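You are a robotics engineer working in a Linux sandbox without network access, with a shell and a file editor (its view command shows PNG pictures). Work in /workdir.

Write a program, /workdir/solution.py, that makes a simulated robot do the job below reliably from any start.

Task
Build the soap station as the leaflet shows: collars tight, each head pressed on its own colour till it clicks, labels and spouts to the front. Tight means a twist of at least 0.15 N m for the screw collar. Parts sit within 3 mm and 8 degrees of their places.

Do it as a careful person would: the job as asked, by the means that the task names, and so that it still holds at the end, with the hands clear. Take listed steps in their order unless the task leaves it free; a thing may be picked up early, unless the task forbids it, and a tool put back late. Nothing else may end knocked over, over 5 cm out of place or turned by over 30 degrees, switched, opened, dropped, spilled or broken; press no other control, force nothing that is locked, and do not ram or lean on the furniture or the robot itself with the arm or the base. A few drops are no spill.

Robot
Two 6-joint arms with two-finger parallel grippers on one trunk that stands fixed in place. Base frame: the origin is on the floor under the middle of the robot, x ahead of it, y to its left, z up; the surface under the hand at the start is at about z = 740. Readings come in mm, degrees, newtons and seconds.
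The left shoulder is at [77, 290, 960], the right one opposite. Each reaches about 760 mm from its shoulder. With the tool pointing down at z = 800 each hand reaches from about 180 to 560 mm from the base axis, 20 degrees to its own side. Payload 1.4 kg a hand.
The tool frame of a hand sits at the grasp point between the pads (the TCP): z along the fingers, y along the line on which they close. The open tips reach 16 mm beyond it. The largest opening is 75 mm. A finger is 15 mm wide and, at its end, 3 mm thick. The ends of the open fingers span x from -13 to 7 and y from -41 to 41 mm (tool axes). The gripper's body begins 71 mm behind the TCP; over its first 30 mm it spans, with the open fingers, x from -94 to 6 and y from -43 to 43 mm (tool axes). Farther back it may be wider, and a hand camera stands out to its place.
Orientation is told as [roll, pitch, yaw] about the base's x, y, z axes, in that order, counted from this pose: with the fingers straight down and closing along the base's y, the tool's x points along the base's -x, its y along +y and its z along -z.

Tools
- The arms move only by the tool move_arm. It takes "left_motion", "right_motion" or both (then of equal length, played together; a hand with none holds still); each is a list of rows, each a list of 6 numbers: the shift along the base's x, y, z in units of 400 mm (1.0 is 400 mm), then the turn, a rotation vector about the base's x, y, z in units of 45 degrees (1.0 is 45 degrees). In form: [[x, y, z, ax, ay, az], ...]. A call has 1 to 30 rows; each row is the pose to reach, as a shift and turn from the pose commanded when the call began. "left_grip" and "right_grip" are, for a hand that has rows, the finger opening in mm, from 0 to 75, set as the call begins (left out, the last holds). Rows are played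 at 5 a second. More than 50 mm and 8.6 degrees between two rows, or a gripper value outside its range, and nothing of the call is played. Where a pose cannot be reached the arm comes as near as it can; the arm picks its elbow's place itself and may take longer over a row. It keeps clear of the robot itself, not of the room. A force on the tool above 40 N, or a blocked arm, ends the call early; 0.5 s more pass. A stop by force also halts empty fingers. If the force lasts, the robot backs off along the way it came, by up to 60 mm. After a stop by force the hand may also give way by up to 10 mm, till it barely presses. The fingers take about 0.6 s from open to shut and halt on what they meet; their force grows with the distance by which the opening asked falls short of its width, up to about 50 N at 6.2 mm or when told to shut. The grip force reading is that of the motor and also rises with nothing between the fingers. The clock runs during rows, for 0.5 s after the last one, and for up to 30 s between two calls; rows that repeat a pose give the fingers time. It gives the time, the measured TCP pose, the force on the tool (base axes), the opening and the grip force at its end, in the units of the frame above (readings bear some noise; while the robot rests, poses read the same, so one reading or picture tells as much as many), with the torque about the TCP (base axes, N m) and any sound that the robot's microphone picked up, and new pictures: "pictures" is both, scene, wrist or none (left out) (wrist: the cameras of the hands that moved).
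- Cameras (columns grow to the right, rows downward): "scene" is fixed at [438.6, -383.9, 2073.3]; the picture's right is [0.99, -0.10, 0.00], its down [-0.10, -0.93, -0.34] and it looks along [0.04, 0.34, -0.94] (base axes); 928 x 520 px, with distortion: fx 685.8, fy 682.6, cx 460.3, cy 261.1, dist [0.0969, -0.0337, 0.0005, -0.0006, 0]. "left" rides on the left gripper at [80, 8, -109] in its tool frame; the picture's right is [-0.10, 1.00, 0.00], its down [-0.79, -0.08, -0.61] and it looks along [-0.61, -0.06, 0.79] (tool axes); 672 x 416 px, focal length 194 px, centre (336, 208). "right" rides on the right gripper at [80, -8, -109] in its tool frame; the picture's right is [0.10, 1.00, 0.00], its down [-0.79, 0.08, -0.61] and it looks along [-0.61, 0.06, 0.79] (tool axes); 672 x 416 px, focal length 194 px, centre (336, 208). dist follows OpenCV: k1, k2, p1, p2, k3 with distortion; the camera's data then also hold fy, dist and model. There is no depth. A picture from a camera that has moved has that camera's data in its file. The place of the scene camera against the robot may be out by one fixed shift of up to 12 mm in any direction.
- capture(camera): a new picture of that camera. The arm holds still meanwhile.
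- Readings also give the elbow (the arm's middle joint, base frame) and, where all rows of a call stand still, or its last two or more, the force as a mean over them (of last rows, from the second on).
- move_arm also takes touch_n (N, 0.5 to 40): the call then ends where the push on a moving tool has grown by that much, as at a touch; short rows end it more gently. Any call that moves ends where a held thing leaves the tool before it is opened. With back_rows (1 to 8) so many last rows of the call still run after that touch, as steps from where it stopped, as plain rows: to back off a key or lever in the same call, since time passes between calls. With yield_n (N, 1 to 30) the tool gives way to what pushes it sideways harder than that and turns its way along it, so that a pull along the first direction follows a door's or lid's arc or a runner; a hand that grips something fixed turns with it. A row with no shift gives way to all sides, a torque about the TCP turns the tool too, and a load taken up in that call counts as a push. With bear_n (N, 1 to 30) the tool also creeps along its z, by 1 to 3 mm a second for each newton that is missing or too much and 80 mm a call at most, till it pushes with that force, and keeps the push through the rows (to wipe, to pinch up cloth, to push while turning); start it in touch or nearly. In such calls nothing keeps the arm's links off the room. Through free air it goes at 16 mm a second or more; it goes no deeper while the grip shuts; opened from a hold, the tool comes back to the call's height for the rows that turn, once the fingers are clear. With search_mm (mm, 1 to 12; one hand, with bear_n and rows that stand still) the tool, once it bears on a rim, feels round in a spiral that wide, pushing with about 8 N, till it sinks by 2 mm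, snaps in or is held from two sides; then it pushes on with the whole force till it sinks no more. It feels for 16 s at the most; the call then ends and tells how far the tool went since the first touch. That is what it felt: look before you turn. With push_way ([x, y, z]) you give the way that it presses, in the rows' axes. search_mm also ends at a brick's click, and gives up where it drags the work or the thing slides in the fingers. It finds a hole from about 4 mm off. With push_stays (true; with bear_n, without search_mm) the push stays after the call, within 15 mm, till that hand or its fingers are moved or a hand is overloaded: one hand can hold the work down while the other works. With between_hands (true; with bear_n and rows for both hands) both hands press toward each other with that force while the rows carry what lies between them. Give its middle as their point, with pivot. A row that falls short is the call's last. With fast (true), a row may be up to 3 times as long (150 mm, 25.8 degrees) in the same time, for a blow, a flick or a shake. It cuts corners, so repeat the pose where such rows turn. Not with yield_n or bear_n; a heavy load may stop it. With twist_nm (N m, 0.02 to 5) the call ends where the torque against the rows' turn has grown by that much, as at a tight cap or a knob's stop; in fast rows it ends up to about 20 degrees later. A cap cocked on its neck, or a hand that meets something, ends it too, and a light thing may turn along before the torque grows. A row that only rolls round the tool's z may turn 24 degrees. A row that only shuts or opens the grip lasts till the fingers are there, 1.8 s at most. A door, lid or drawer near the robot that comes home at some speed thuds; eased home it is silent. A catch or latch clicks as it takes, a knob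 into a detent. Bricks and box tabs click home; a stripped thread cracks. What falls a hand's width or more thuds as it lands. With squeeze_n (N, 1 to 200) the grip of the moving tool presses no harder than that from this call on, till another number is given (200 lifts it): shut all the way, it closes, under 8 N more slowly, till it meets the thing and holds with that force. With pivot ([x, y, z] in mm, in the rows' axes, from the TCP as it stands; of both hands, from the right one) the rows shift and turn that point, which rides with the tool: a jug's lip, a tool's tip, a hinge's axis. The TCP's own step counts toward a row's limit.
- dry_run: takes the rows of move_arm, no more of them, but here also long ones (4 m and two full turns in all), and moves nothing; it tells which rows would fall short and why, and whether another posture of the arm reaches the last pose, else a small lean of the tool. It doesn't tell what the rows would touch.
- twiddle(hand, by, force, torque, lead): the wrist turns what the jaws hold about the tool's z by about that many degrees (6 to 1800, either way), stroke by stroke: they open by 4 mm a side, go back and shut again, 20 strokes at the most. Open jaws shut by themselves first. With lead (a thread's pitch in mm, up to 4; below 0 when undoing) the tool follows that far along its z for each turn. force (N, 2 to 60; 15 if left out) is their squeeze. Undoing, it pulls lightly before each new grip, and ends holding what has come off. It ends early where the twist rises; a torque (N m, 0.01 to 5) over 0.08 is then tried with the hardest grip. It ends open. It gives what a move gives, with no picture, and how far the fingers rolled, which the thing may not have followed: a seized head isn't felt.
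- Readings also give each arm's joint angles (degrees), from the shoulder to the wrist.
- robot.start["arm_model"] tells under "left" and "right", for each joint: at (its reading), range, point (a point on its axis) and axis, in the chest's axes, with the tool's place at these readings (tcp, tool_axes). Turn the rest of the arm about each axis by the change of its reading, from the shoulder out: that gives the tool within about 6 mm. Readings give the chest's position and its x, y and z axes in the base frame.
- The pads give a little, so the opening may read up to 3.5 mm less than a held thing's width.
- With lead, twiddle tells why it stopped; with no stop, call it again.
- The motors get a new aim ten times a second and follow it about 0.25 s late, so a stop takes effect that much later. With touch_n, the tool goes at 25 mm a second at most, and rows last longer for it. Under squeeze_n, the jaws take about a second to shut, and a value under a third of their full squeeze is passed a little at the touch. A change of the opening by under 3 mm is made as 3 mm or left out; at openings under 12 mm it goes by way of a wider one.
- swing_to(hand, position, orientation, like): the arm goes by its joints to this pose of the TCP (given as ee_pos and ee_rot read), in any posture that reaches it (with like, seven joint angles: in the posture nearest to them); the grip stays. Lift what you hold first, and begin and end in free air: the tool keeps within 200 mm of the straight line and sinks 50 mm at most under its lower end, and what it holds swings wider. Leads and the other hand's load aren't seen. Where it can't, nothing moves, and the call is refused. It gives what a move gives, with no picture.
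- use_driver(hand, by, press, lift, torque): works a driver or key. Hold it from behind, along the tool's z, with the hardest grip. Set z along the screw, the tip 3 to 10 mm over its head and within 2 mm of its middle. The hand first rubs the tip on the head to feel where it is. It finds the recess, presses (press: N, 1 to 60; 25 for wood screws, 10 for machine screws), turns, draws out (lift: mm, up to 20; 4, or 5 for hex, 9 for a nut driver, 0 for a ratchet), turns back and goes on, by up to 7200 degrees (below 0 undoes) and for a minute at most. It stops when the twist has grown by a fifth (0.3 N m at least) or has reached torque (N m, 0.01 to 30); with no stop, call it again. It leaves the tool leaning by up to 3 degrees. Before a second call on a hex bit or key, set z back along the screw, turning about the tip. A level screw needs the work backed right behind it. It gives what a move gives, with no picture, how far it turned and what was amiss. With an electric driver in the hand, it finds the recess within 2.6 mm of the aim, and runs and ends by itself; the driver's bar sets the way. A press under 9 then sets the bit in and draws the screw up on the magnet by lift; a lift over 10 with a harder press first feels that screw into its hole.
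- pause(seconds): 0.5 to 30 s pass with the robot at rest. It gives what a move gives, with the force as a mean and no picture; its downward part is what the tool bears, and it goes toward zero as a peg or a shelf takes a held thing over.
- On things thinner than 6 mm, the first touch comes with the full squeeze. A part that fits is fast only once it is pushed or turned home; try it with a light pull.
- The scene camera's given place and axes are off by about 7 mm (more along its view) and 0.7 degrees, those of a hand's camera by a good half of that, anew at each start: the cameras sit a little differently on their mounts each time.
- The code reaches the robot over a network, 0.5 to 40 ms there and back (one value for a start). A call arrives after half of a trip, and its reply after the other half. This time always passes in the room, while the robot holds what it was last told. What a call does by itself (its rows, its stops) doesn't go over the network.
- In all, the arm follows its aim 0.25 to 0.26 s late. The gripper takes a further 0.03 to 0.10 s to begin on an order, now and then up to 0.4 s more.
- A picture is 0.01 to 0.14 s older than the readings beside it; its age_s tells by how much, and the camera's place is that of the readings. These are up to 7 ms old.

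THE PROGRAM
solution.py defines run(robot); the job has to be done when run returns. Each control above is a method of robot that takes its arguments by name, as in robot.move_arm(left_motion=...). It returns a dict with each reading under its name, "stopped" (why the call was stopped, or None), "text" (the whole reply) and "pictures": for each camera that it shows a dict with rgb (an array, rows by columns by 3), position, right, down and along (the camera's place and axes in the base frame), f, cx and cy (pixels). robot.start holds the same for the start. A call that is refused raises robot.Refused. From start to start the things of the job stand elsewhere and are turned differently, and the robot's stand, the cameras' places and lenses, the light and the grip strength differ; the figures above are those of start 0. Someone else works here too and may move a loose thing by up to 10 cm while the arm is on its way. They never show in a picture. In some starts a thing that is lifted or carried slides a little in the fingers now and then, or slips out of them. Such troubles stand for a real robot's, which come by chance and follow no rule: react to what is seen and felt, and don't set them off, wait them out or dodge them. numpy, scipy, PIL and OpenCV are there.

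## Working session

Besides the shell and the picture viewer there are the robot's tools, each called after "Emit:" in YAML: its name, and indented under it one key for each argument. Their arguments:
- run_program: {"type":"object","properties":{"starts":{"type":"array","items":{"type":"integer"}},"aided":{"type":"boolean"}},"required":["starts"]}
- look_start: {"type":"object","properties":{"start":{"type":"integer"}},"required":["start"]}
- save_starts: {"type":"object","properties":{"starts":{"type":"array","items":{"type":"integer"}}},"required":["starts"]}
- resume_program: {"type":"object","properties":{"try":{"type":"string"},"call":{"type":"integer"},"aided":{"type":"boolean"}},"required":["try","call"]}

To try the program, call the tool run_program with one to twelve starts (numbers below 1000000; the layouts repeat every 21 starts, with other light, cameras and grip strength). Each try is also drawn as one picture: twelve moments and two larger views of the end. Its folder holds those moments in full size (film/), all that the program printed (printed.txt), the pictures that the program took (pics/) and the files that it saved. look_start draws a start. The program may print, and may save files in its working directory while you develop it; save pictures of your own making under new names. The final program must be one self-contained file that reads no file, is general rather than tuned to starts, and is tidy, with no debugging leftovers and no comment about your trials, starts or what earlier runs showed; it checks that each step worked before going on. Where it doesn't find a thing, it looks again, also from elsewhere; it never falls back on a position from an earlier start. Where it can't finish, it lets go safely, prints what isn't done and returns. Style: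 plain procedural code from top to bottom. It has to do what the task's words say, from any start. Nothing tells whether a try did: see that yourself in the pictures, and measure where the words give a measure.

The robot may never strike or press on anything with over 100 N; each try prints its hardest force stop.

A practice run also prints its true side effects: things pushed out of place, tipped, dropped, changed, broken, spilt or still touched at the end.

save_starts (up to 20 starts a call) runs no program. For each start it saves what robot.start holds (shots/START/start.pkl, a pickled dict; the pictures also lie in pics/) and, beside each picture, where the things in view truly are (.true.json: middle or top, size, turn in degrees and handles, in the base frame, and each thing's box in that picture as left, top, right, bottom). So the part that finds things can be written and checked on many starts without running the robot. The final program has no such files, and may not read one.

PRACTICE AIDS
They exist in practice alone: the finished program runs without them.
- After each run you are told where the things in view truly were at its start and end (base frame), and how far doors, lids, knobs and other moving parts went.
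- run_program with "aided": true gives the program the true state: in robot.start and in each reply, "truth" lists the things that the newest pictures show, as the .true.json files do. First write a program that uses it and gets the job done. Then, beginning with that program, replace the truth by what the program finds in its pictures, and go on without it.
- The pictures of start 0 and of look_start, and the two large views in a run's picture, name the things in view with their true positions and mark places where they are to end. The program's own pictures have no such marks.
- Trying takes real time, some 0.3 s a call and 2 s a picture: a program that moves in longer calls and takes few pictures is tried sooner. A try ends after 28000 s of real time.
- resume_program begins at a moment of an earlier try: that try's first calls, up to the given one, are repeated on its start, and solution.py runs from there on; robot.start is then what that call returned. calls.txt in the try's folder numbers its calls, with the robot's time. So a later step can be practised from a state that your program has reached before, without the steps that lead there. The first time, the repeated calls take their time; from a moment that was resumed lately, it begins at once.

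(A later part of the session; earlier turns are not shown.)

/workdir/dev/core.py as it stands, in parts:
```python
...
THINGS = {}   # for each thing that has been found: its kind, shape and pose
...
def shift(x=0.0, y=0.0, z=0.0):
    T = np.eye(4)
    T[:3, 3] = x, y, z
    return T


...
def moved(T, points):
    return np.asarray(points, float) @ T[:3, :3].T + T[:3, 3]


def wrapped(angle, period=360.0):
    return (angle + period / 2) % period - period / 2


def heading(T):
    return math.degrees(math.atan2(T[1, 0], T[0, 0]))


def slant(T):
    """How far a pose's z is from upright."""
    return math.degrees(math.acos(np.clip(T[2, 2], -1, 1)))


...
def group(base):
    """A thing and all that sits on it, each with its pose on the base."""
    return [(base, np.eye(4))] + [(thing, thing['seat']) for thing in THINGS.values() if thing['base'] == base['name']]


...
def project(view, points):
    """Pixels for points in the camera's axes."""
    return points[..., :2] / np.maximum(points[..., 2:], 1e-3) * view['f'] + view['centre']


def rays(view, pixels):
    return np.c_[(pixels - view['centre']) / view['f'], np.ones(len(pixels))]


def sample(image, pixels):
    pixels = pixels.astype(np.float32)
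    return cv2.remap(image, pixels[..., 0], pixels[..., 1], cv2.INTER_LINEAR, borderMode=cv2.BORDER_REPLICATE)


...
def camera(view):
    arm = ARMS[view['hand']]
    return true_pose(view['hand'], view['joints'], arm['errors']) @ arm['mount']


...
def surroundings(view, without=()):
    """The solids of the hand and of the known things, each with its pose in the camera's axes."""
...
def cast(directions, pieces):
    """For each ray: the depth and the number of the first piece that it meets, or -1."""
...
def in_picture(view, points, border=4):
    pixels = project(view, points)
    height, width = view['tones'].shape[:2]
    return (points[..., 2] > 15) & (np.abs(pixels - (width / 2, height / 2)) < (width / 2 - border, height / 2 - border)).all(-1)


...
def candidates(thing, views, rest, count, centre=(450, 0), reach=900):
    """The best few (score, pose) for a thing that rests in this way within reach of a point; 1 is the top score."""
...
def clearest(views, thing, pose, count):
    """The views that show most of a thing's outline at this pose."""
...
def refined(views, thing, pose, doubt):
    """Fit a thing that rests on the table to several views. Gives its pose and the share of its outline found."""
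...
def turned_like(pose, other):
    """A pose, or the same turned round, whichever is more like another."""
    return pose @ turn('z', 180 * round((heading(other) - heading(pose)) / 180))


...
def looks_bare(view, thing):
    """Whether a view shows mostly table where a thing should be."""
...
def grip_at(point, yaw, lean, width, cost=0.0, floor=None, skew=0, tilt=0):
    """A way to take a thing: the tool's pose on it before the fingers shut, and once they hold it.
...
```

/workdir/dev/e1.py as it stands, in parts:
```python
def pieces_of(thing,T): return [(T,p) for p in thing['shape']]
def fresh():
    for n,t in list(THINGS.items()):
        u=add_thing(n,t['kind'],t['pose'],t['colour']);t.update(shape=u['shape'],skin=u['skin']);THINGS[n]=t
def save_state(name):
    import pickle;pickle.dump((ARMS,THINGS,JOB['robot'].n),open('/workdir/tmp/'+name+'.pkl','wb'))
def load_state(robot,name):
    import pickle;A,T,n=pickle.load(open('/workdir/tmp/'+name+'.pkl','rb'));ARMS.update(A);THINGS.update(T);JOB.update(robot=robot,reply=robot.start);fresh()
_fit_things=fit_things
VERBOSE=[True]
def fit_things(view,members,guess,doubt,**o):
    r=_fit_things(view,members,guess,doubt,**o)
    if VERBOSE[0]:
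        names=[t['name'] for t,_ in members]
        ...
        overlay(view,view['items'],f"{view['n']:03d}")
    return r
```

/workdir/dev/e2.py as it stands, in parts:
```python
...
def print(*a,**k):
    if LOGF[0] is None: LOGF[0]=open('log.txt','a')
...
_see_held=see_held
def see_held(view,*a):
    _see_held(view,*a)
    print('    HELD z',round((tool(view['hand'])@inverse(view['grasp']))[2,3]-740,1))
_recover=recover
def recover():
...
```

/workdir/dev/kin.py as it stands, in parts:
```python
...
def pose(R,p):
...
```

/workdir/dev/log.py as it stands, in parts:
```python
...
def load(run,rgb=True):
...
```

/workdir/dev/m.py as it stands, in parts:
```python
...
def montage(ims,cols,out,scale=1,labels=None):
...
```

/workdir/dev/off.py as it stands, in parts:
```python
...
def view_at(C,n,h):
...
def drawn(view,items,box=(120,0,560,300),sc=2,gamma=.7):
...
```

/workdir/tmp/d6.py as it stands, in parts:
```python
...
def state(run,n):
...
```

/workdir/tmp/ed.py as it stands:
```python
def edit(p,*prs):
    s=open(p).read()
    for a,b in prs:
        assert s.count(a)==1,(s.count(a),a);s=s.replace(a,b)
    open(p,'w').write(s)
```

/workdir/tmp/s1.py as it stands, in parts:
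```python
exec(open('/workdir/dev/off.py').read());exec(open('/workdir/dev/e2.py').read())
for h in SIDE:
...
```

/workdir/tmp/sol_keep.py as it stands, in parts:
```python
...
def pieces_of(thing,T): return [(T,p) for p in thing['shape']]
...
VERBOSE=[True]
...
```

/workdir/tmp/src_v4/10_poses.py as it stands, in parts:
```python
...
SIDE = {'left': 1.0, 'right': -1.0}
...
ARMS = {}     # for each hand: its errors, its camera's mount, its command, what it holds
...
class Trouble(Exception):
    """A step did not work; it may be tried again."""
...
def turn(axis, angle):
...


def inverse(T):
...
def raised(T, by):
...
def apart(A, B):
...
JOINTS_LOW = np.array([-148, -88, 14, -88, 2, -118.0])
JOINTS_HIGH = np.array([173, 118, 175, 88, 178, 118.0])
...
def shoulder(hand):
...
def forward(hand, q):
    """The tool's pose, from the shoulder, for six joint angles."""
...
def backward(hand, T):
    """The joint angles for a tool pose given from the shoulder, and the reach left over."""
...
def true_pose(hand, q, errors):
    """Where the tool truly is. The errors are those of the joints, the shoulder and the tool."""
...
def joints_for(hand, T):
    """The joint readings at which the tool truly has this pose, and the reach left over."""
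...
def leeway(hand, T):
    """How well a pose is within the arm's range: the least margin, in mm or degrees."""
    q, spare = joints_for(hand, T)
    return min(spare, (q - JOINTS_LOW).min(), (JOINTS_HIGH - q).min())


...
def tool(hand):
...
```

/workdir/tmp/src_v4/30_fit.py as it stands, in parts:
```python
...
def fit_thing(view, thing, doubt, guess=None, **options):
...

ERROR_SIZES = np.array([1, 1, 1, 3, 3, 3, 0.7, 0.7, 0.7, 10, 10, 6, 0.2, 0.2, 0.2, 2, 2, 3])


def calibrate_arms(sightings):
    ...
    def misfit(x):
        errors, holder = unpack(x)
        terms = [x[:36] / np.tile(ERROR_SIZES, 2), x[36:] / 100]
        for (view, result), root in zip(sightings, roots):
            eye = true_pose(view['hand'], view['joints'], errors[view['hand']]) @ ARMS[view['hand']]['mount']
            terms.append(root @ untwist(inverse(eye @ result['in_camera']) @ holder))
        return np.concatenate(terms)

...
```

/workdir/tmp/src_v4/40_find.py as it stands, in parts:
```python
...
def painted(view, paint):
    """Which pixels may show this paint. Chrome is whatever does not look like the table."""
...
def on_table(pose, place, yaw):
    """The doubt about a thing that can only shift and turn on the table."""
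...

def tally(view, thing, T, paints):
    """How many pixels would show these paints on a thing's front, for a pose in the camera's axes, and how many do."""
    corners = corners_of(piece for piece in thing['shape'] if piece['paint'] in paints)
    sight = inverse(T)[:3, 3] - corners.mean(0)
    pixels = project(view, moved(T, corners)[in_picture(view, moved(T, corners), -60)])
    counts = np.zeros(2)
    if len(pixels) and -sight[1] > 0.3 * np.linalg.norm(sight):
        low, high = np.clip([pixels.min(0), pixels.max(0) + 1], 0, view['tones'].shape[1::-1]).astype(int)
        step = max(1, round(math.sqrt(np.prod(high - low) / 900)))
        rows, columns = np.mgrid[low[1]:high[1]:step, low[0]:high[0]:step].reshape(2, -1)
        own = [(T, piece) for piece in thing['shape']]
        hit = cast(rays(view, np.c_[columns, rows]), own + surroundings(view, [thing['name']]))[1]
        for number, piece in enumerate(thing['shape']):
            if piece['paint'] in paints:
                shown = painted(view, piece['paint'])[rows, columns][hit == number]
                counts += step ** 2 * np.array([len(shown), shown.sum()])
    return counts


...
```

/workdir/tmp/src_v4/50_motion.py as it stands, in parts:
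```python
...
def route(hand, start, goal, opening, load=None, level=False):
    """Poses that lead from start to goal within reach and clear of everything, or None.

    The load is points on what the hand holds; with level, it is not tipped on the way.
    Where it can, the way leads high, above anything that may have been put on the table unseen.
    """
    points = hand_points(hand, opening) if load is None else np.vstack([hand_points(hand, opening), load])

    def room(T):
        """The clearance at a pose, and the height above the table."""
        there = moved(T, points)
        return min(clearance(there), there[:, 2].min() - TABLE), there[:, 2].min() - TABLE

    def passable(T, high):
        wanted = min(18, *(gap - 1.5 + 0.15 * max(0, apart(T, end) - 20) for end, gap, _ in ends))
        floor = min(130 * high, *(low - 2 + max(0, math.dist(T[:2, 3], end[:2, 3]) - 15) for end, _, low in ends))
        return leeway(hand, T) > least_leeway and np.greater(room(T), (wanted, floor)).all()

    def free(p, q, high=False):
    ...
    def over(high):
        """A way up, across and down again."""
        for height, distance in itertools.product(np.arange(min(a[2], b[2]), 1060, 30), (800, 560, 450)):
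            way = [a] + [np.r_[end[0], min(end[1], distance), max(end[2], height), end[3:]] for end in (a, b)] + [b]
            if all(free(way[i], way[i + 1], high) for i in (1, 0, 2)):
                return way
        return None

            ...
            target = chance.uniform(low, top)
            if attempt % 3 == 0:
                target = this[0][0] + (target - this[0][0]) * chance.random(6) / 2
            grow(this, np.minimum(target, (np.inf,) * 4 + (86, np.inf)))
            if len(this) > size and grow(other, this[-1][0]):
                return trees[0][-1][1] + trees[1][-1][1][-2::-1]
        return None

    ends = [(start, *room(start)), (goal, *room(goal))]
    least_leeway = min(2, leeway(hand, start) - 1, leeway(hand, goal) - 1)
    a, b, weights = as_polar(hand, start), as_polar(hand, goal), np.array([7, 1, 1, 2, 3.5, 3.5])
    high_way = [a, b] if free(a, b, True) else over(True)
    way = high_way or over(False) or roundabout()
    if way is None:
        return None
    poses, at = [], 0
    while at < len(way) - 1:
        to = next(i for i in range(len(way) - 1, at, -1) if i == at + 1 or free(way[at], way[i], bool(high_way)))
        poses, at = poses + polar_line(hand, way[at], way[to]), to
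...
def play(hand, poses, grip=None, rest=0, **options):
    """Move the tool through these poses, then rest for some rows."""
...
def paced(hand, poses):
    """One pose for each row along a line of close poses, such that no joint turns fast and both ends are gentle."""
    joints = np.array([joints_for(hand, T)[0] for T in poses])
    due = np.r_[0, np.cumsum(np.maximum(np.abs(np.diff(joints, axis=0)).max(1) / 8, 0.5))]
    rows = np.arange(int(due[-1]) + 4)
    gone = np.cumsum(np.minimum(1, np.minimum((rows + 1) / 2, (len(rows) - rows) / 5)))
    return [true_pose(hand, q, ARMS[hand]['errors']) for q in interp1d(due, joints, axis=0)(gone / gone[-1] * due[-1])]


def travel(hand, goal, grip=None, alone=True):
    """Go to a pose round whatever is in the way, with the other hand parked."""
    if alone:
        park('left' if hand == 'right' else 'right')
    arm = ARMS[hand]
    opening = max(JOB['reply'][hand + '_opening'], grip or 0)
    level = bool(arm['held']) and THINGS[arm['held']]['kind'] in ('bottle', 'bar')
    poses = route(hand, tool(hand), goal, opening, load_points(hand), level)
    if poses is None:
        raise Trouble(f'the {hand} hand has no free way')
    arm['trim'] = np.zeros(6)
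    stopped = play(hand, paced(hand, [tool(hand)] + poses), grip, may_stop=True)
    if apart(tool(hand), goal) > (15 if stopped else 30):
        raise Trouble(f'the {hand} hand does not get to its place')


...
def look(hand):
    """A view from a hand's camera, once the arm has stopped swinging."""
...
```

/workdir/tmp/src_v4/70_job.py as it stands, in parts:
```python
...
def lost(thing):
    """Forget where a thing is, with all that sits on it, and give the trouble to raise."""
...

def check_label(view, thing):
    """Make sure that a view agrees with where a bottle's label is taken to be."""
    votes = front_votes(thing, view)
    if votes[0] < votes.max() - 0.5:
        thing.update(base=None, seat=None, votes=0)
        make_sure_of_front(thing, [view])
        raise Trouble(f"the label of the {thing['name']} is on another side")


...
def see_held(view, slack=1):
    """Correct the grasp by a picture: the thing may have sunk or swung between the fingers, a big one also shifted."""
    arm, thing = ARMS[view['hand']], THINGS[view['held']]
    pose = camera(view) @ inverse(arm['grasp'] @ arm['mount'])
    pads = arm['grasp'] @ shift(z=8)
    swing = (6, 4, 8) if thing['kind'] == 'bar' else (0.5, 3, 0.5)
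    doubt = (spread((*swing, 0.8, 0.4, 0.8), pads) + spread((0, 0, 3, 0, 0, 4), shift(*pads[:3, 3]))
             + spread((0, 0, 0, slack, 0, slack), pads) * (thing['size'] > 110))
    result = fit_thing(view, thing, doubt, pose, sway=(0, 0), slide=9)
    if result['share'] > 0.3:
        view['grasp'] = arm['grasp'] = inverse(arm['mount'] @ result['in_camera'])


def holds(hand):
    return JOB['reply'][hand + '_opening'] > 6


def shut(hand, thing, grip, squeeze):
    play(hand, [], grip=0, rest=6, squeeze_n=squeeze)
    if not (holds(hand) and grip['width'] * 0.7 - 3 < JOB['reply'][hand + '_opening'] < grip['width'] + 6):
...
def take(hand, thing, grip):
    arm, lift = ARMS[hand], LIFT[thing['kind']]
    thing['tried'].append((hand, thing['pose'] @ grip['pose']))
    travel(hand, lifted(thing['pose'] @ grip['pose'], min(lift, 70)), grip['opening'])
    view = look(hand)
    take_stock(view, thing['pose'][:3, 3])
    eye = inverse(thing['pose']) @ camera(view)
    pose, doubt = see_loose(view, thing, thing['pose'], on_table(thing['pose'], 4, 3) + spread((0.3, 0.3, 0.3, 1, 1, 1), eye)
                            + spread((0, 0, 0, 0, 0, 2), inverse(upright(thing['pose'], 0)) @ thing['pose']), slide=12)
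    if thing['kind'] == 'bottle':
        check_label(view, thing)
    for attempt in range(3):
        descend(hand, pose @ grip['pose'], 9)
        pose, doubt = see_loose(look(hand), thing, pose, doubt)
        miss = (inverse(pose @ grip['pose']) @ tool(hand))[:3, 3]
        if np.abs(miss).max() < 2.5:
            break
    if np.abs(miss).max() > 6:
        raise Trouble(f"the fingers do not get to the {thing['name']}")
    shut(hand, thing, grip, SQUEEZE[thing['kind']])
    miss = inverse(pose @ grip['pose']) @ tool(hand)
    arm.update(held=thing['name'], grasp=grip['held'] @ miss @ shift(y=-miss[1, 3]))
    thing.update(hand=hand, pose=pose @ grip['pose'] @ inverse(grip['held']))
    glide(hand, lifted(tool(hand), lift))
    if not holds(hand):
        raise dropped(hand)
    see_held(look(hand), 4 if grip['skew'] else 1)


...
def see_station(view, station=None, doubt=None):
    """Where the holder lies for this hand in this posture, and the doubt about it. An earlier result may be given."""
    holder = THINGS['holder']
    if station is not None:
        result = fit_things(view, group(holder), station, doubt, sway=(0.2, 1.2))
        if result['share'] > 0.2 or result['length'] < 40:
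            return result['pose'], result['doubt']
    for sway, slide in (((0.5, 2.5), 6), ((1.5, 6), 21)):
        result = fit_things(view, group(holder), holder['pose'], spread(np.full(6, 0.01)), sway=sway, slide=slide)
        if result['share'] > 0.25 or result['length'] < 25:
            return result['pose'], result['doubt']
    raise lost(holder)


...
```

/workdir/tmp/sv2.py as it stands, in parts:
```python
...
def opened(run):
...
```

```bash
cd /workdir && rm -f tmp/resume.json && cp -r src tmp/src_v5 && python - <<'E'
exec(open('tmp/ed.py').read())
edit('src/10_poses.py',('''    """How well a pose is within the arm's range: the least margin, in mm or degrees."""
    q, spare = joints_for(hand, T)
    return min(spare, (q - JOINTS_LOW).min(), (JOINTS_HIGH - q).min())
''','''    """How well a pose is within the arm's range, as read and in truth: the least margin, in mm or degrees."""
    q, spare = joints_for(hand, T)
    true_q, true_spare = backward(hand, inverse(shoulder(hand)) @ T)
    return min(spare, true_spare + 4, (q - JOINTS_LOW).min(), (JOINTS_HIGH - q).min(),
               (true_q - JOINTS_LOW)[3:].min() + 1, (JOINTS_HIGH - true_q)[3:].min() + 1)
'''))
edit('src/30_fit.py',('''ERROR_SIZES = np.array([1, 1, 1, 3, 3, 3, 0.7, 0.7, 0.7, 10, 10, 6, 0.2, 0.2, 0.2, 2, 2, 3])
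''','''ERROR_SIZES = np.array([1, 1, 1, 3, 3, 3, 0.7, 0.7, 0.7, 25, 25, 8, 0.2, 0.2, 0.2, 2, 2, 3])
MID_RANGE = np.array([0, 35, 75, 65, 90, 0.0])   # in this posture the fingertips are within a few mm of their reading
'''),('''        terms = [x[:36] / np.tile(ERROR_SIZES, 2), x[36:] / 100]
''','''        terms = [x[:36] / np.tile(ERROR_SIZES, 2), x[36:] / 100]
        terms += [(true_pose(hand, MID_RANGE, errors[hand]) - shoulder(hand) @ forward(hand, MID_RANGE))[:3, 3] / 3
                  for hand in SIDE]
'''))
edit('src/50_motion.py',('''    Where it can, the way leads high, above anything that may have been put on the table unseen.
''','''    Where it can, the way leads high, above anything that may have been put on the table unseen,
    and well inside the arm's range.
'''),('''        wanted = min(18, *(gap - 1.5 + 0.15 * max(0, apart(T, end) - 20) for end, gap, _ in ends))
        floor = min(130 * high, *(low - 2 + max(0, math.dist(T[:2, 3], end[:2, 3]) - 15) for end, _, low in ends))
        return leeway(hand, T) > least_leeway and np.greater(room(T), (wanted, floor)).all()
''','''        """Near either end, less is asked: no more than there is at that end."""
        wanted = np.min([(2 + 6 * high, 18, 130 * high)]
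                        + [np.add(there, (0.04 * high * max(0, apart(T, end) - 40) - 1, 0.15 * max(0, apart(T, end) - 20) - 1.5,
                                          max(0, math.dist(T[:2, 3], end[:2, 3]) - 15) - 2)) for end, *there in ends], axis=0)
        return leeway(hand, T) > wanted[0] and np.greater(room(T), wanted[1:]).all()
'''),('''    ends = [(start, *room(start)), (goal, *room(goal))]
    least_leeway = min(2, leeway(hand, start) - 1, leeway(hand, goal) - 1)
''','''    ends = [(end, leeway(hand, end), *room(end)) for end in (start, goal)]
'''),('''    """One pose for each row along a line of close poses, such that no joint turns fast and both ends are gentle."""
''','''    """Cut a line of close poses into legs, with a pose for each row: no joint turns fast, and each leg's ends are gentle."""
'''),('''    rows = np.arange(int(due[-1]) + 4)
''','''    legs = math.ceil(due[-1] / 18)
    rows = np.arange(int(due[-1] / legs) + 4)
'''),('''    return [true_pose(hand, q, ARMS[hand]['errors']) for q in interp1d(due, joints, axis=0)(gone / gone[-1] * due[-1])]
''','''    along = interp1d(due / due[-1], joints, axis=0)
    return [[true_pose(hand, q, ARMS[hand]['errors']) for q in along((leg + gone / gone[-1]) / legs)] for leg in range(legs)]
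'''),('''    stopped = play(hand, paced(hand, [tool(hand)] + poses), grip, may_stop=True)
''','''    stopped = any(play(hand, leg, grip, may_stop=True) for leg in paced(hand, [tool(hand)] + poses))
'''),('''(800, 560, 450)''','''(800, 600, 530, 450)'''))
edit('src/70_job.py',('''        if result['share'] > 0.2 or result['length'] < 40:
            return''','''        if result['share'] > 0.2 or not any(looks_bare(view, thing) for thing, _ in group(holder) if thing['kind'] == 'bottle'):
            return'''),
('''    """Correct the grasp by a picture: the thing may have sunk or swung between the fingers, a big one also shifted."""
''','''    """Correct the grasp by a picture: the thing may have sunk or swung between the fingers, a big one also shifted.

    Gives how far it has sunk.
    """
'''),
('''    result = fit_thing(view, thing, doubt, pose, sway=(0, 0), slide=9)
    if result['share'] > 0.3:
        view['grasp'] = arm['grasp'] = inverse(arm['mount'] @ result['in_camera'])
''','''    result = fit_thing(view, thing, doubt, pose, sway=(0, 0), slide=9)
    if result['share'] < 0.42 and result['length'] > 40 and thing['size'] > 60:
        others = [fit_thing(view, thing, doubt, raised(pose @ pads @ turn('y', swung) @ inverse(pads), -sunk), sway=(0, 0), slide=9)
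                  for sunk, swung in itertools.product((0, 10, 20, 30), (0, -10, 10, -22, 22))]
        best = max(others, key=lambda other: other['share'] * (other['length'] > 30))
        result = best if best['share'] > max(0.36, result['share'] + 0.1) else result
    if result['share'] < 0.3:
        return 0
    view['grasp'] = arm['grasp'] = inverse(arm['mount'] @ result['in_camera'])
    return ((pose - result['pose']) @ pads)[2, 3]
'''),
('''    see_held(look(hand), 4 if grip['skew'] else 1)
''','''    if see_held(look(hand), 4 if grip['skew'] else 1) > 12:
        raise Trouble(f"the {thing['name']} has slid down in the fingers")
'''))
edit('dev/e2.py',('''    _see_held(view,*a)
    print('    HELD z',round((tool(view['hand'])@inverse(view['grasp']))[2,3]-740,1))
''','''    s=_see_held(view,*a)
    print('    HELD z',round((tool(view['hand'])@inverse(view['grasp']))[2,3]-740,1),'sunk',round(s,1));return s
'''))
E
python build.py dev/aid.py dev/e1.py dev/e2.py; cat tmp/sv2.py tmp/d10.py; cat tmp/ev.py | head -40
```

```text
"replay the survey's perception on logged pictures"
exec(open('/workdir/tmp/d6.py').read().split('if __name__')[0])
import re,lay
VERBOSE[0]=False;fit_things=_fit_things
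def patched(*subs):
    src=open('/workdir/dev/core.py').read()
    for a,b in subs: assert a in src,a;src=src.replace(a,b)
    keep={k:globals()[k] for k in('JOB','ARMS','THINGS','make_view')};exec(src,globals());globals().update(keep)
def opened(run):
    global views_of
    L=open(run+'/log.txt').read();n1=int(re.search(r"^(\d+) (make_sure|search|state)",L,re.M)[1])
    C=load(run)[:n1+1];begin(types.SimpleNamespace(start=C[0][3]))
    views=[view_at(C,n,c[2]['camera']) for n,c in enumerate(C) if c[1]=='capture']
    k=next((i for i in range(1,len(views)) if views[i]['hand']=='left' and views[i-1]['hand']=='right'),len(views));k=min(k,18)
    first,more=views[:k],views[k:]
    views_of=lambda p,hands,count:[v for v in more if v['hand']==hands[0]]
    for hand in SIDE: calibrate_mount(hand,[v for v in first if v['hand']==hand])
    ok=gauge(first);find_leaflet(first)
    s=int(run.split('start')[1]);ts=[]
    for t in C[0][3].get('truth',[])+lay.things(s%21):
        if not any(u['name']==t['name'] and np.linalg.norm(np.subtract(u['centre'],t['centre']))<8 for u in ts): ts.append(t)
    keep=dict(THINGS);THINGS.clear();from_truth(ts);true=dict(THINGS);THINGS.clear();THINGS.update(keep)
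    return first,true
def loose_things():
    block = add_thing('block', 'block')
    for number in (1, 2, 3): set_seat(add_thing(f'insert {number}', 'insert'), block, shift(60 * (number - 2), 0, 100.5))
    return ([block, add_thing('bar', 'bar')]+ [add_thing(f'{colour} {kind}', kind, None, colour) for kind in ('bottle', 'head') for colour in COLOURS]
             + [add_thing(f'collar {number}', 'collar') for number in (1, 2, 3)])
def cached(run):
    f='/workdir/tmp/sv_'+run.split('/')[-1]+'.pkl'
    if not os.path.exists(f):
        views,true=opened(run);pickle.dump((ARMS,THINGS,[{k:(x.astype(np.float16) if k=='tones' else x) for k,x in v.items()} for v in views],true),open(f,'wb'))
    A,T,views,true=pickle.load(open(f,'rb'));ARMS.update(A);THINGS.clear();THINGS.update(T)
    for v in views: v['tones']=v['tones'].astype(np.float32)
    return views,true
def err(thing,true):
    if thing['pose'] is None: return 'MISSING'
    D=true['holder']['pose']@inverse(turned_like(THINGS['holder']['pose'],true['holder']['pose']))
    ts=[t for t in true.values() if t['kind']==thing['kind']]
    if not ts: return '?'
    t=min(ts,key=lambda t:apart(t['pose'],D@thing['pose']));return f"{apart(t['pose'],D@thing['pose']):.0f}"
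exec(open('/workdir/tmp/sv2.py').read())
for f in sorted(glob.glob('tmp/sv_0*.pkl'))[int(sys.argv[1])::2]:
    views,true=cached('runs/'+f[7:-4]);out=[];t0=time.time()
    for t in loose_things():
        if t['name']=='collar 1': cs=candidates(t,views,shift(),10)
        find(t,views);out.append(err(t,true))
    rank=[min((i for i,(s,p) in enumerate(cs) if t['pose'] is not None and apart(p,t['pose'])<9),default=-1) for t in THINGS.values() if t['kind']=='collar']
    print(f[7:-4],' '.join(out),rank,[round(s,2) for s,_ in cs[:5]],round(time.time()-t0),'s',flush=True)
"replay the estimation of take + line_up on logged pictures; error of the held part against the station"
exec(open('/workdir/tmp/d6.py').read().split('if __name__')[0])
import re
VERBOSE[0]=False;LAST=[9];fit_things=_fit_things
TN=dict(bottle='bottle',bar='locking bar',insert='pump insert',collar='collar',head='pump head')
def episodes(run):
    C=load(run);L=open(run+'/log.txt').read();eps=[]
    marks=[(int(m[1]),m[2],m[3]) for m in re.finditer(r"^(\d+) (take|line_up|lower|state|set_down) (.*)",L,re.M)]
    for i,(n0,what,rest) in enumerate(marks):
        if what!='take' or i+2>=len(marks) or marks[i+1][1]!='line_up' or marks[i+2][1]!='lower': continue
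        m=re.match(r"(\w+) (.*) w",rest);hand,name=m[1],m[2];n1,n2=marks[i+1][0],marks[i+2][0]
        ns=[n for n in range(n0+1,n1) if C[n][2].get(hand+'_grip')==0]
        if len(ns)!=1 or 'bar' in name and abs(wrapped(float(re.findall(r"[-\d.]+",rest.split('in thing')[1])[0]),180))>0.7: continue
        caps=lambda a,b:[n for n in range(a+1,b+1) if C[n][1]=='capture']
        state(run,n0)
        for t in THINGS.values(): t.setdefault('tried',[])
        if name not in THINGS or THINGS[name]['pose'] is None: continue
        H=[t for n in range(n2) for t in C[n][3].get('truth',[]) if 'station holder' in t['name']][-1]
        slim=lambda n:dict(C[n][3],pictures={hand:C[n][3]['pictures'][hand]})
        rd=lambda n:C[max(i for i in range(n+1) if hand+'_ee_pos' in C[i][3])][3]
        eps.append(dict(run=run,n=n0,hand=hand,name=name,state=pickle.dumps((ARMS,THINGS)),H=H,before=[(rd(n),slim(n)) for n in caps(n0,ns[0])],shut=C[ns[0]][3],
                        held=[(rd(n),slim(n)) for n in caps(ns[0],n1)],line=[(rd(n),slim(n)) for n in caps(n1,n2)]))
    return eps
def true_seat(ts,H,seat,thing):
    below=dict(insert='bottle',collar='pump insert',head='screw collar').get(thing['kind'],'none');p=seat[:3,3].copy()
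    for t in ts:
        c=moved(inverse(H),t['centre'])
        if below in t['name'] and math.dist(c[:2],p[:2])<5: p[:2]=c[:2]
    return p
def replay(e):
    A,T=pickle.loads(e['state']);ARMS.update(A);THINGS.clear();THINGS.update(T);fresh();hand=e['hand'];thing=THINGS[e['name']];arm=ARMS[hand]
    def V(x): JOB['reply']=x[0];return make_view(hand,x[1]['pictures'][hand])
    view=V(e['before'][0]);pose,doubt=see_loose(view,thing,thing['pose'],first_doubt(view,thing),slide=12)
    for x in e['before'][1:]: pose,doubt=see_loose(V(x),thing,pose,doubt)
    dz=pose[2,3]-thing['pose'][2,3];JOB['reply']=e['shut'];g=inverse(pose)@tool(hand);off=inverse(g)[1,3]+0
    mid=moved(inverse(g),(0,0,g[2,3]))[1];arm.update(held=thing['name'],grasp=g@shift(y=mid));thing.update(hand=hand)
    for x in e['held']: see_held(V(x))
    st=d=None
    for x in e['line'][:LAST[0]]:
        view=V(x);see_held(view);st,d=see_station(view,st,d)
```

```bash
cd /workdir && cat > tmp/t1.py <<'E'
exec(open('/workdir/tmp/d6.py').read().split('if __name__')[0])
VERBOSE[0]=False;fit_things=_fit_things
run='runs/033_start143';C=load(run);state(run,57);th=THINGS['purple bottle'];arm=ARMS['left'];th['hand']='left'
g=grip_at((0,0,68),0,0,48);arm.update(held=th['name'],grasp=g['held']);ims=[]
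for n in (71,74,85,89,100,104):
    v=view_at(C,n,'left');t0=time.time();s=see_held(v);P=tool('left')@inverse(arm['grasp'])
    t=[t for t in C[n][3]['truth'] if t['name']=='soap bottle'][0]
    print(n,'sunk',round(s,1),'foot',round(moved(P,th['skin'])[:,2].min()-740,1),t['foot_top_z'][0]-740,'tilt',round(slant(P)),t['tilt'],round(time.time()-t0,2),'s')
    ims.append(drawn(v,[(pieces_of(th,inverse(arm['grasp']@arm['mount'])),surroundings(v,[th['name']]))],(200,60,480,300),1.6))
montage(ims,3,'tmp/m.png')
E
python tmp/t1.py
cat > tmp/t2.py <<'E'
exec(open('/workdir/tmp/sv2.py').read())
for run in ['033_start143','033_start137','032_start111','032_start106','033_start135','033_start142','031_start112','030_start91'][int(sys.argv[1])::2]:
    views,true=opened('runs/'+run);H,T=THINGS['holder']['pose'],true['holder']['pose']
    print(run,(H-T)[:2,3],round(wrapped(heading(H)-heading(T),180),1),ARMS['left']['errors'][[2,3,9,10,11]],ARMS['right']['errors'][[2,3,9,10,11]],flush=True)
E
export OMP_NUM_THREADS=1; python tmp/t2.py 0 & python tmp/t2.py 1; wait
```

```text
71 sunk 25.7 foot 39.5 41.0 tilt 1 0 0.35 s
74 sunk 1.4 foot 26.2 29.0 tilt 9 8 0.43 s
85 sunk -0.6 foot 18.8 22.0 tilt 21 20 0.41 s
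89 sunk -0.8 foot 24.5 24.0 tilt 23 22 0.02 s
100 sunk -1.3 foot 25.2 26.0 tilt 33 32 0.42 s
104 sunk -0.4 foot 30.8 30.0 tilt 33 33 0.02 s
033_start137 [ 0.7 -0.3] 0.1 [ 0.4  1.   6.3  3.2 -7.7] [ 1.3  5.7 30.5 -0.4 -4.5]
033_start143 [ 0.3 -1.2] -0.4 [ 1.9  4.7 27.6  2.  -6.5] [ 0.8 -1.   1.  -1.3 -3.6]
032_start106 [ 0.7 -0.9] -0.1 [ -1.2  -3.2 -17.5   5.1  -6.1] [ 0.8 -1.6 -0.1 -2.5  3.5]
032_start111 [ 0.3 -1.4] 0.3 [ 1.2  3.1 17.8  1.9 -8.1] [ 0.6  1.6 11.1 -3.6 -6.2]
033_start142 [1.1 1.4] -0.3 [ 0.9 -2.1 -4.6 -1.   1.4] [ 0.5 -1.6 -3.6 -1.1 -3.5]
033_start135 [1.5 0.6] -0.0 [ 0.3 -2.7 -8.  -0.7  2.6] [ 0.7  0.9  6.8  1.6 -5.9]
030_start91 [-1.7 -0.1] -0.5 [ 1.1  0.8  7.4  4.4 -4.7] [  0.5   2.5  13.7  -1.7 -10.1]
031_start112 [-0.   0.2] -0.4 [ 0.3  1.3  7.1  4.6 -6.1] [ 1.1  1.4 12.9 -3.  -4.1]
```

View /workdir/tmp/m.png

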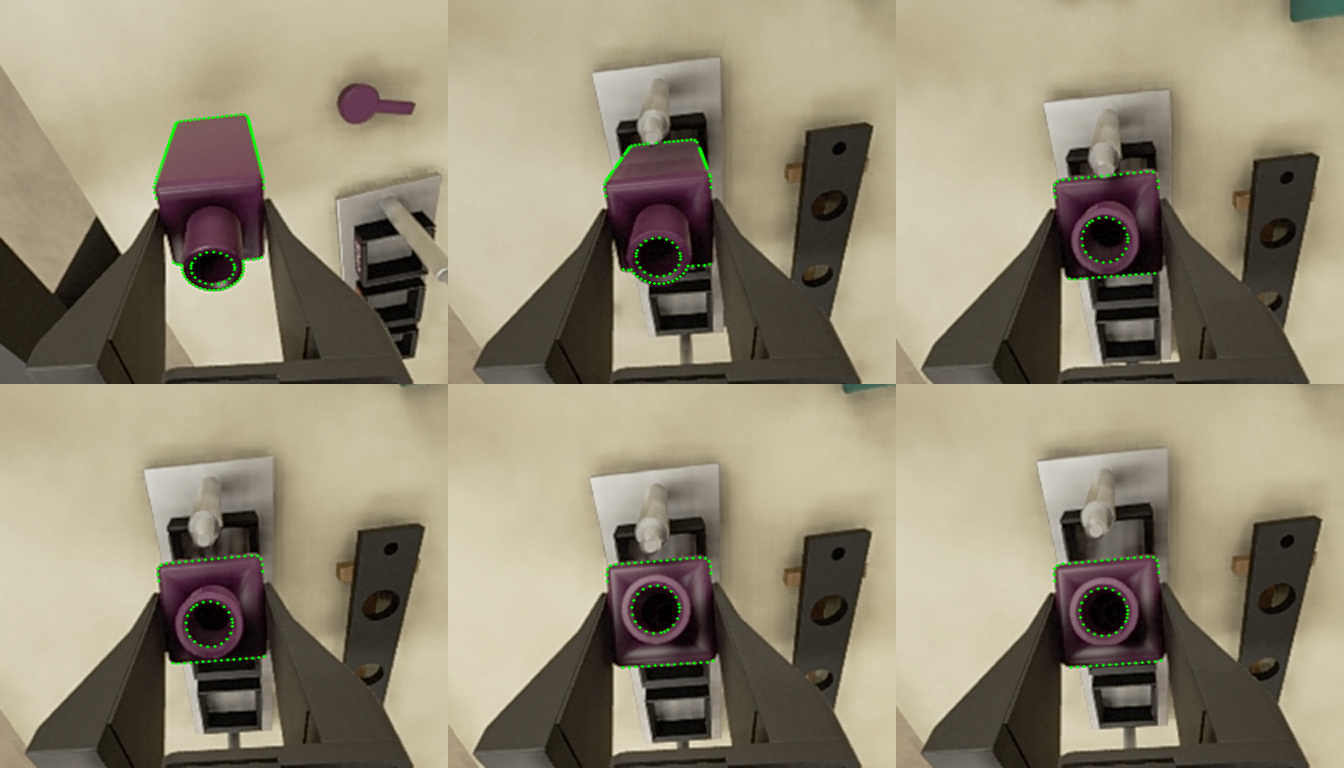

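```bash
cd /workdir && python - <<'E'
exec(open('tmp/ed.py').read())
edit('src/40_find.py',('''def tally(view''','''def ends_amiss(view, pose):
    """Over how many mm the bar begins or ends elsewhere than at this pose; a shift along itself hardly shows at its edges."""
    places = np.array([(x, y, 11) for x in range(-174, 175, 4) for y in (-16, 16)])
    points = moved(inverse(camera(view)) @ pose, places)
    pixels = project(view, points)
    free = in_picture(view, points) & (cast(rays(view, pixels), surroundings(view, ['bar', 'rest']))[1] < 0)
    table, black = (sample(painted(view, paint), pixels[None])[0] for paint in ('table', 'black'))
    return 2 * np.where(np.abs(places[:, 0]) < 135, table, black)[free].sum()


def tally(view'''))
E
python build.py dev/aid.py dev/e1.py dev/e2.py
cat > tmp/t3.py <<'E'
exec(open('/workdir/tmp/d6.py').read().split('if __name__')[0])
import re
VERBOSE[0]=False;fit_things=_fit_things
for run in sorted(glob.glob('runs/03[0-3]_*')):
    L=open(run+'/log.txt').read();C=None
    for m in list(re.finditer(r"^(\d+) take (\w+) bar",L,re.M))[:2]:
        C=C or load(run,False);n0=int(m[1]);h=m[2];n=next(i for i in range(n0+1,len(C)) if C[i][1]=='capture')
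        C[n][3]['pictures'][h]['rgb']=cv2.imread(f'{run}/im/{n:03d}_{h}.png')[:,:,::-1].copy()
        state(run,n0);fresh();th=THINGS['bar']
        if th['pose'] is None: continue
        v=view_at(C,n,h);out=[]
        for s in (0,-25,25,-75,75):
            P=th['pose']@shift(s);r=fit_things(v,group(th),P,on_table(P,4,3),slide=12)
            out.append(f"{ends_amiss(v,r['pose']):.0f}({r['share']:.2f},{(inverse(th['pose'])@r['pose'])[0,3]:.0f})")
        print(run[5:],n,*out)
E
python tmp/t3.py
```

```text
030_start102 139 0(0.40,-3) 0(0.35,-13) 16(0.36,26) 24(0.35,-69) 40(0.37,72)
030_start84 141 1(0.50,5) 15(0.43,-23) 0(0.46,8) 56(0.41,-69) 0(0.46,80)
030_start91 167 0(0.51,2) 10(0.47,-25) 3(0.49,11) 50(0.48,-72) 40(0.41,76)
030_start94 245 0(0.67,2) 7(0.62,-27) 11(0.63,22) 43(0.60,-76) 40(0.59,77)
030_start94 400 82(0.25,8) 99(0.25,-25) 75(0.30,38) 126(0.21,-70) 57(0.29,72)
031_start107 138 2(0.63,4) 40(0.61,-34) 4(0.60,17) 40(0.53,-71) 40(0.56,74)
031_start107 164 2(0.62,4) 27(0.52,-24) 9(0.51,19) 60(0.49,-71) 30(0.57,79)
031_start108 200 0(0.62,-1) 8(0.50,-15) 8(0.48,26) 26(0.51,-76) 35(0.47,72)
031_start108 225 0(0.68,3) 24(0.53,-23) 7(0.52,26) 28(0.62,-72) 49(0.59,78)
031_start112 157 1(0.63,1) 11(0.59,-26) 13(0.65,23) 56(0.58,-72) 40(0.59,76)
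031_start112 183 1(0.65,-2) 13(0.47,-14) 25(0.52,25) 76(0.54,-77) 24(0.58,72)
031_start119 136 0(0.51,2) 34(0.44,-26) 20(0.40,21) 90(0.46,-75) 40(0.46,77)
031_start119 162 1(0.67,1) 17(0.50,-19) 18(0.52,24) 76(0.52,-73) 20(0.62,76)
032_start106 167 0(0.37,2) 22(0.30,-25) 20(0.32,27) 40(0.35,-73) 29(0.37,76)
032_start111 176 110(0.03,-2) 115(0.04,-23) 107(0.04,19) 76(0.05,-73) 96(0.01,74)
032_start113 132 1(0.58,-4) 0(0.61,-17) 28(0.62,34) 83(0.51,-74) 24(0.51,72)
032_start113 159 0(0.66,-4) 23(0.56,-29) 19(0.53,25) 20(0.62,-79) 67(0.54,72)
032_start117 152 2(0.54,6) 31(0.53,-32) 4(0.54,21) 40(0.48,-69) 26(0.49,71)
032_start118 164 0(0.53,-1) 6(0.45,-26) 26(0.44,24) 62(0.42,-76) 40(0.48,74)
033_start135 397 1(0.48,2) 27(0.41,-24) 27(0.46,29) 40(0.42,-73) 116(0.45,77)
033_start137 210 0(0.40,-0) 20(0.32,-25) 2(0.36,25) 40(0.38,-75) 40(0.42,75)
033_start138 194 0(0.35,8) 18(0.27,-25) 8(0.29,24) 40(0.33,-68) 40(0.34,83)
033_start141 202 1(0.65,-1) 14(0.64,-26) 2(0.64,12) 24(0.61,-76) 39(0.56,73)
033_start141 232 0(0.65,2) 24(0.51,-22) 0(0.53,7) 28(0.60,-73) 74(0.55,77)
033_start142 183 6(0.42,1) 5(0.34,-24) 2(0.40,26) 18(0.37,-74) 42(0.44,75)
033_start142 290 8(0.50,2) 17(0.41,-24) 19(0.36,21) 50(0.46,-73) 40(0.47,77)
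033_start143 456 28(0.38,10) 20(0.37,-24) 28(0.38,10) 4(0.42,-63) 57(0.34,85)
033_start145 180 0(0.52,0) 11(0.43,-24) 22(0.42,25) 43(0.45,-74) 40(0.49,75)
033_start146 182 3(0.56,1) 33(0.58,-35) 5(0.57,14) 40(0.51,-74) 53(0.49,71)
033_start146 212 2(0.60,2) 21(0.49,-23) 2(0.48,6) 26(0.55,-73) 64(0.50,78)
```

```bash
cd /workdir && python - <<'E'
exec(open('tmp/ed.py').read())
edit('src/70_job.py',('''        check_label(view, thing)
    for attempt in range(3):
''','''        check_label(view, thing)
    if thing['kind'] == 'bar' and len(thing['tried']) < 3 and ends_amiss(view, pose) > 13:
        raise lost(thing)
    for attempt in range(3):
'''))
E
python build.py dev/aid.py dev/e1.py dev/e2.py; tmp/lg.sh 033_start143 470 700 | grep -v "SWING\|HELD\|TRUE" | head -50
cat > tmp/t4.py <<'E'
exec(open('/workdir/tmp/d6.py').read().split('if __name__')[0])
import re
VERBOSE[0]=False;fit_things=_fit_things
run='runs/033_start143';C=load(run);L=open(run+'/log.txt').read();n0=int(re.findall(r"^(\d+) search holder",L,re.M)[-1]);state(run,n0);fresh()
views=[view_at(C,n,c[2]['camera']) for n,c in enumerate(C) if c[1]=='capture' and n>n0][:21];th=THINGS['holder']
for score,guess in candidates(th,views,shift(),3):
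    guess=turned_like(guess,th['last']);pose,share=refined(clearest(views,th,guess,3),th,guess,on_table(guess,6,12));print(score,share,pose[:2,3],heading(pose),th['last'][:2,3])
cv2.imwrite('tmp/m.png',np.vstack([np.hstack([views[i]['rgb'][:,:,::-1] for i in r]) for r in((0,2),(18,19))]))
E
python tmp/t4.py
```

```text
    471 fit bar 1 0.71 153 [-0.5 -0.  -0.1 -0.  -0.1  0. ]
    471 fit holder 4 0.64 228 [ 0.6 -0.2 -0.1 -1.8  2.6  2.5]
    EST bar [  1.   36.9 138.2] -179.5 ERR bar [75.9 -1.8  1.7] lean -28
    475 fit bar 1 0.65 154 [ 0.8 -0.  -0.  -0.1  0.  -0.1]
    475 fit holder 4 0.59 231 [-0.2 -0.  -0.3  1.8 -3.3 -2.1]
    EST bar [ -3.  -38.4 143.9] -180.0 ERR bar [74.9 -1.4  2.4] lean -28
    479 fit bar 1 0.58 157 [ 3.6 -1.3  0.2  0.3  0.6  2. ]
    479 fit holder 4 0.54 96 [ 0.2 -0.1  0.1 -1.4  1.2 -0.1]
    EST bar [  0.2  -2.  139.6] -179.9 ERR bar [75.6 -0.7  4. ] lean -29
480 lower 
    491 fit bar 1 0.59 156 [-5.1  0.4 -0.  -0.4 -0.7 -1. ]
492 line_up [-27.3 443.9 856.7 118.1 -30.    0.9]
    495 fit bar 1 0.73 155 [ 0.8  0.9 -0.1  0.2 -0.  -1. ]
    495 fit holder 4 0.65 207 [ 0.4 -0.2 -0.1 -1.5  2.   1.1]
    EST bar [  1.7  38.7 141.3] -179.7 ERR bar [76.3 -1.4 -0.2] lean -30
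    499 fit bar 1 0.64 155 [ 0.7 -0.  -0.  -0.1  0.1 -0.1]
    499 fit holder 4 0.57 234 [ 0.  -0.  -0.2  1.3 -2.6 -0.9]
    EST bar [ -4.1 -38.6 141.8] -180.0 ERR bar [75.  -1.   3.2] lean -28
    503 fit bar 1 0.61 156 [ 2.9 -1.6  0.1  0.2  0.5  2.3]
    503 fit holder 4 0.53 100 [ 0.2 -0.1  0.  -1.3  1.1 -0.3]
    EST bar [ -0.3  -2.3 139.7] -179.9 ERR bar [76.  -1.3  4.1] lean -28
504 lower 
    519 fit bar 1 0.63 111 [ 8.7  1.4 -0.1  0.3  0.5 -0.4]
519 let_go 
521 state 765 s cpu 55
521 check 
    523 fit holder 5 0.36 458 [-0.  -0.  -0.4 -0.1 -1.   0.7]
    523 fit bar 1 0.55 205 [ 0.8  5.7 -0.3  0.3 -1.1  5.3]
    526 fit holder 5 0.43 747 [ 0.9  0.2 -0.1  1.5  3.7  2.1]
    526 fit bar 1 0.35 174 [ 1.1  3.4  1.   0.1 -0.5  7.2]
    529 fit holder 5 0.16 415 [ 0.1  0.   0.1 -1.2  4.1  2.3]
    529 fit holder 5 0.16 414 [ 0.1  0.   0.  -1.4  4.1  2.4]
Trouble: the holder is no longer where it was
530 state 780 s cpu 56
530 search holder
Not done: the holder is nowhere to be seen, and the steps after it are left
635 END 975 s; fitted 4
0.17045101523399353 0.4198694069368646 [457.1  98.4] -89.6293868118343 [455.1  96.4]
```

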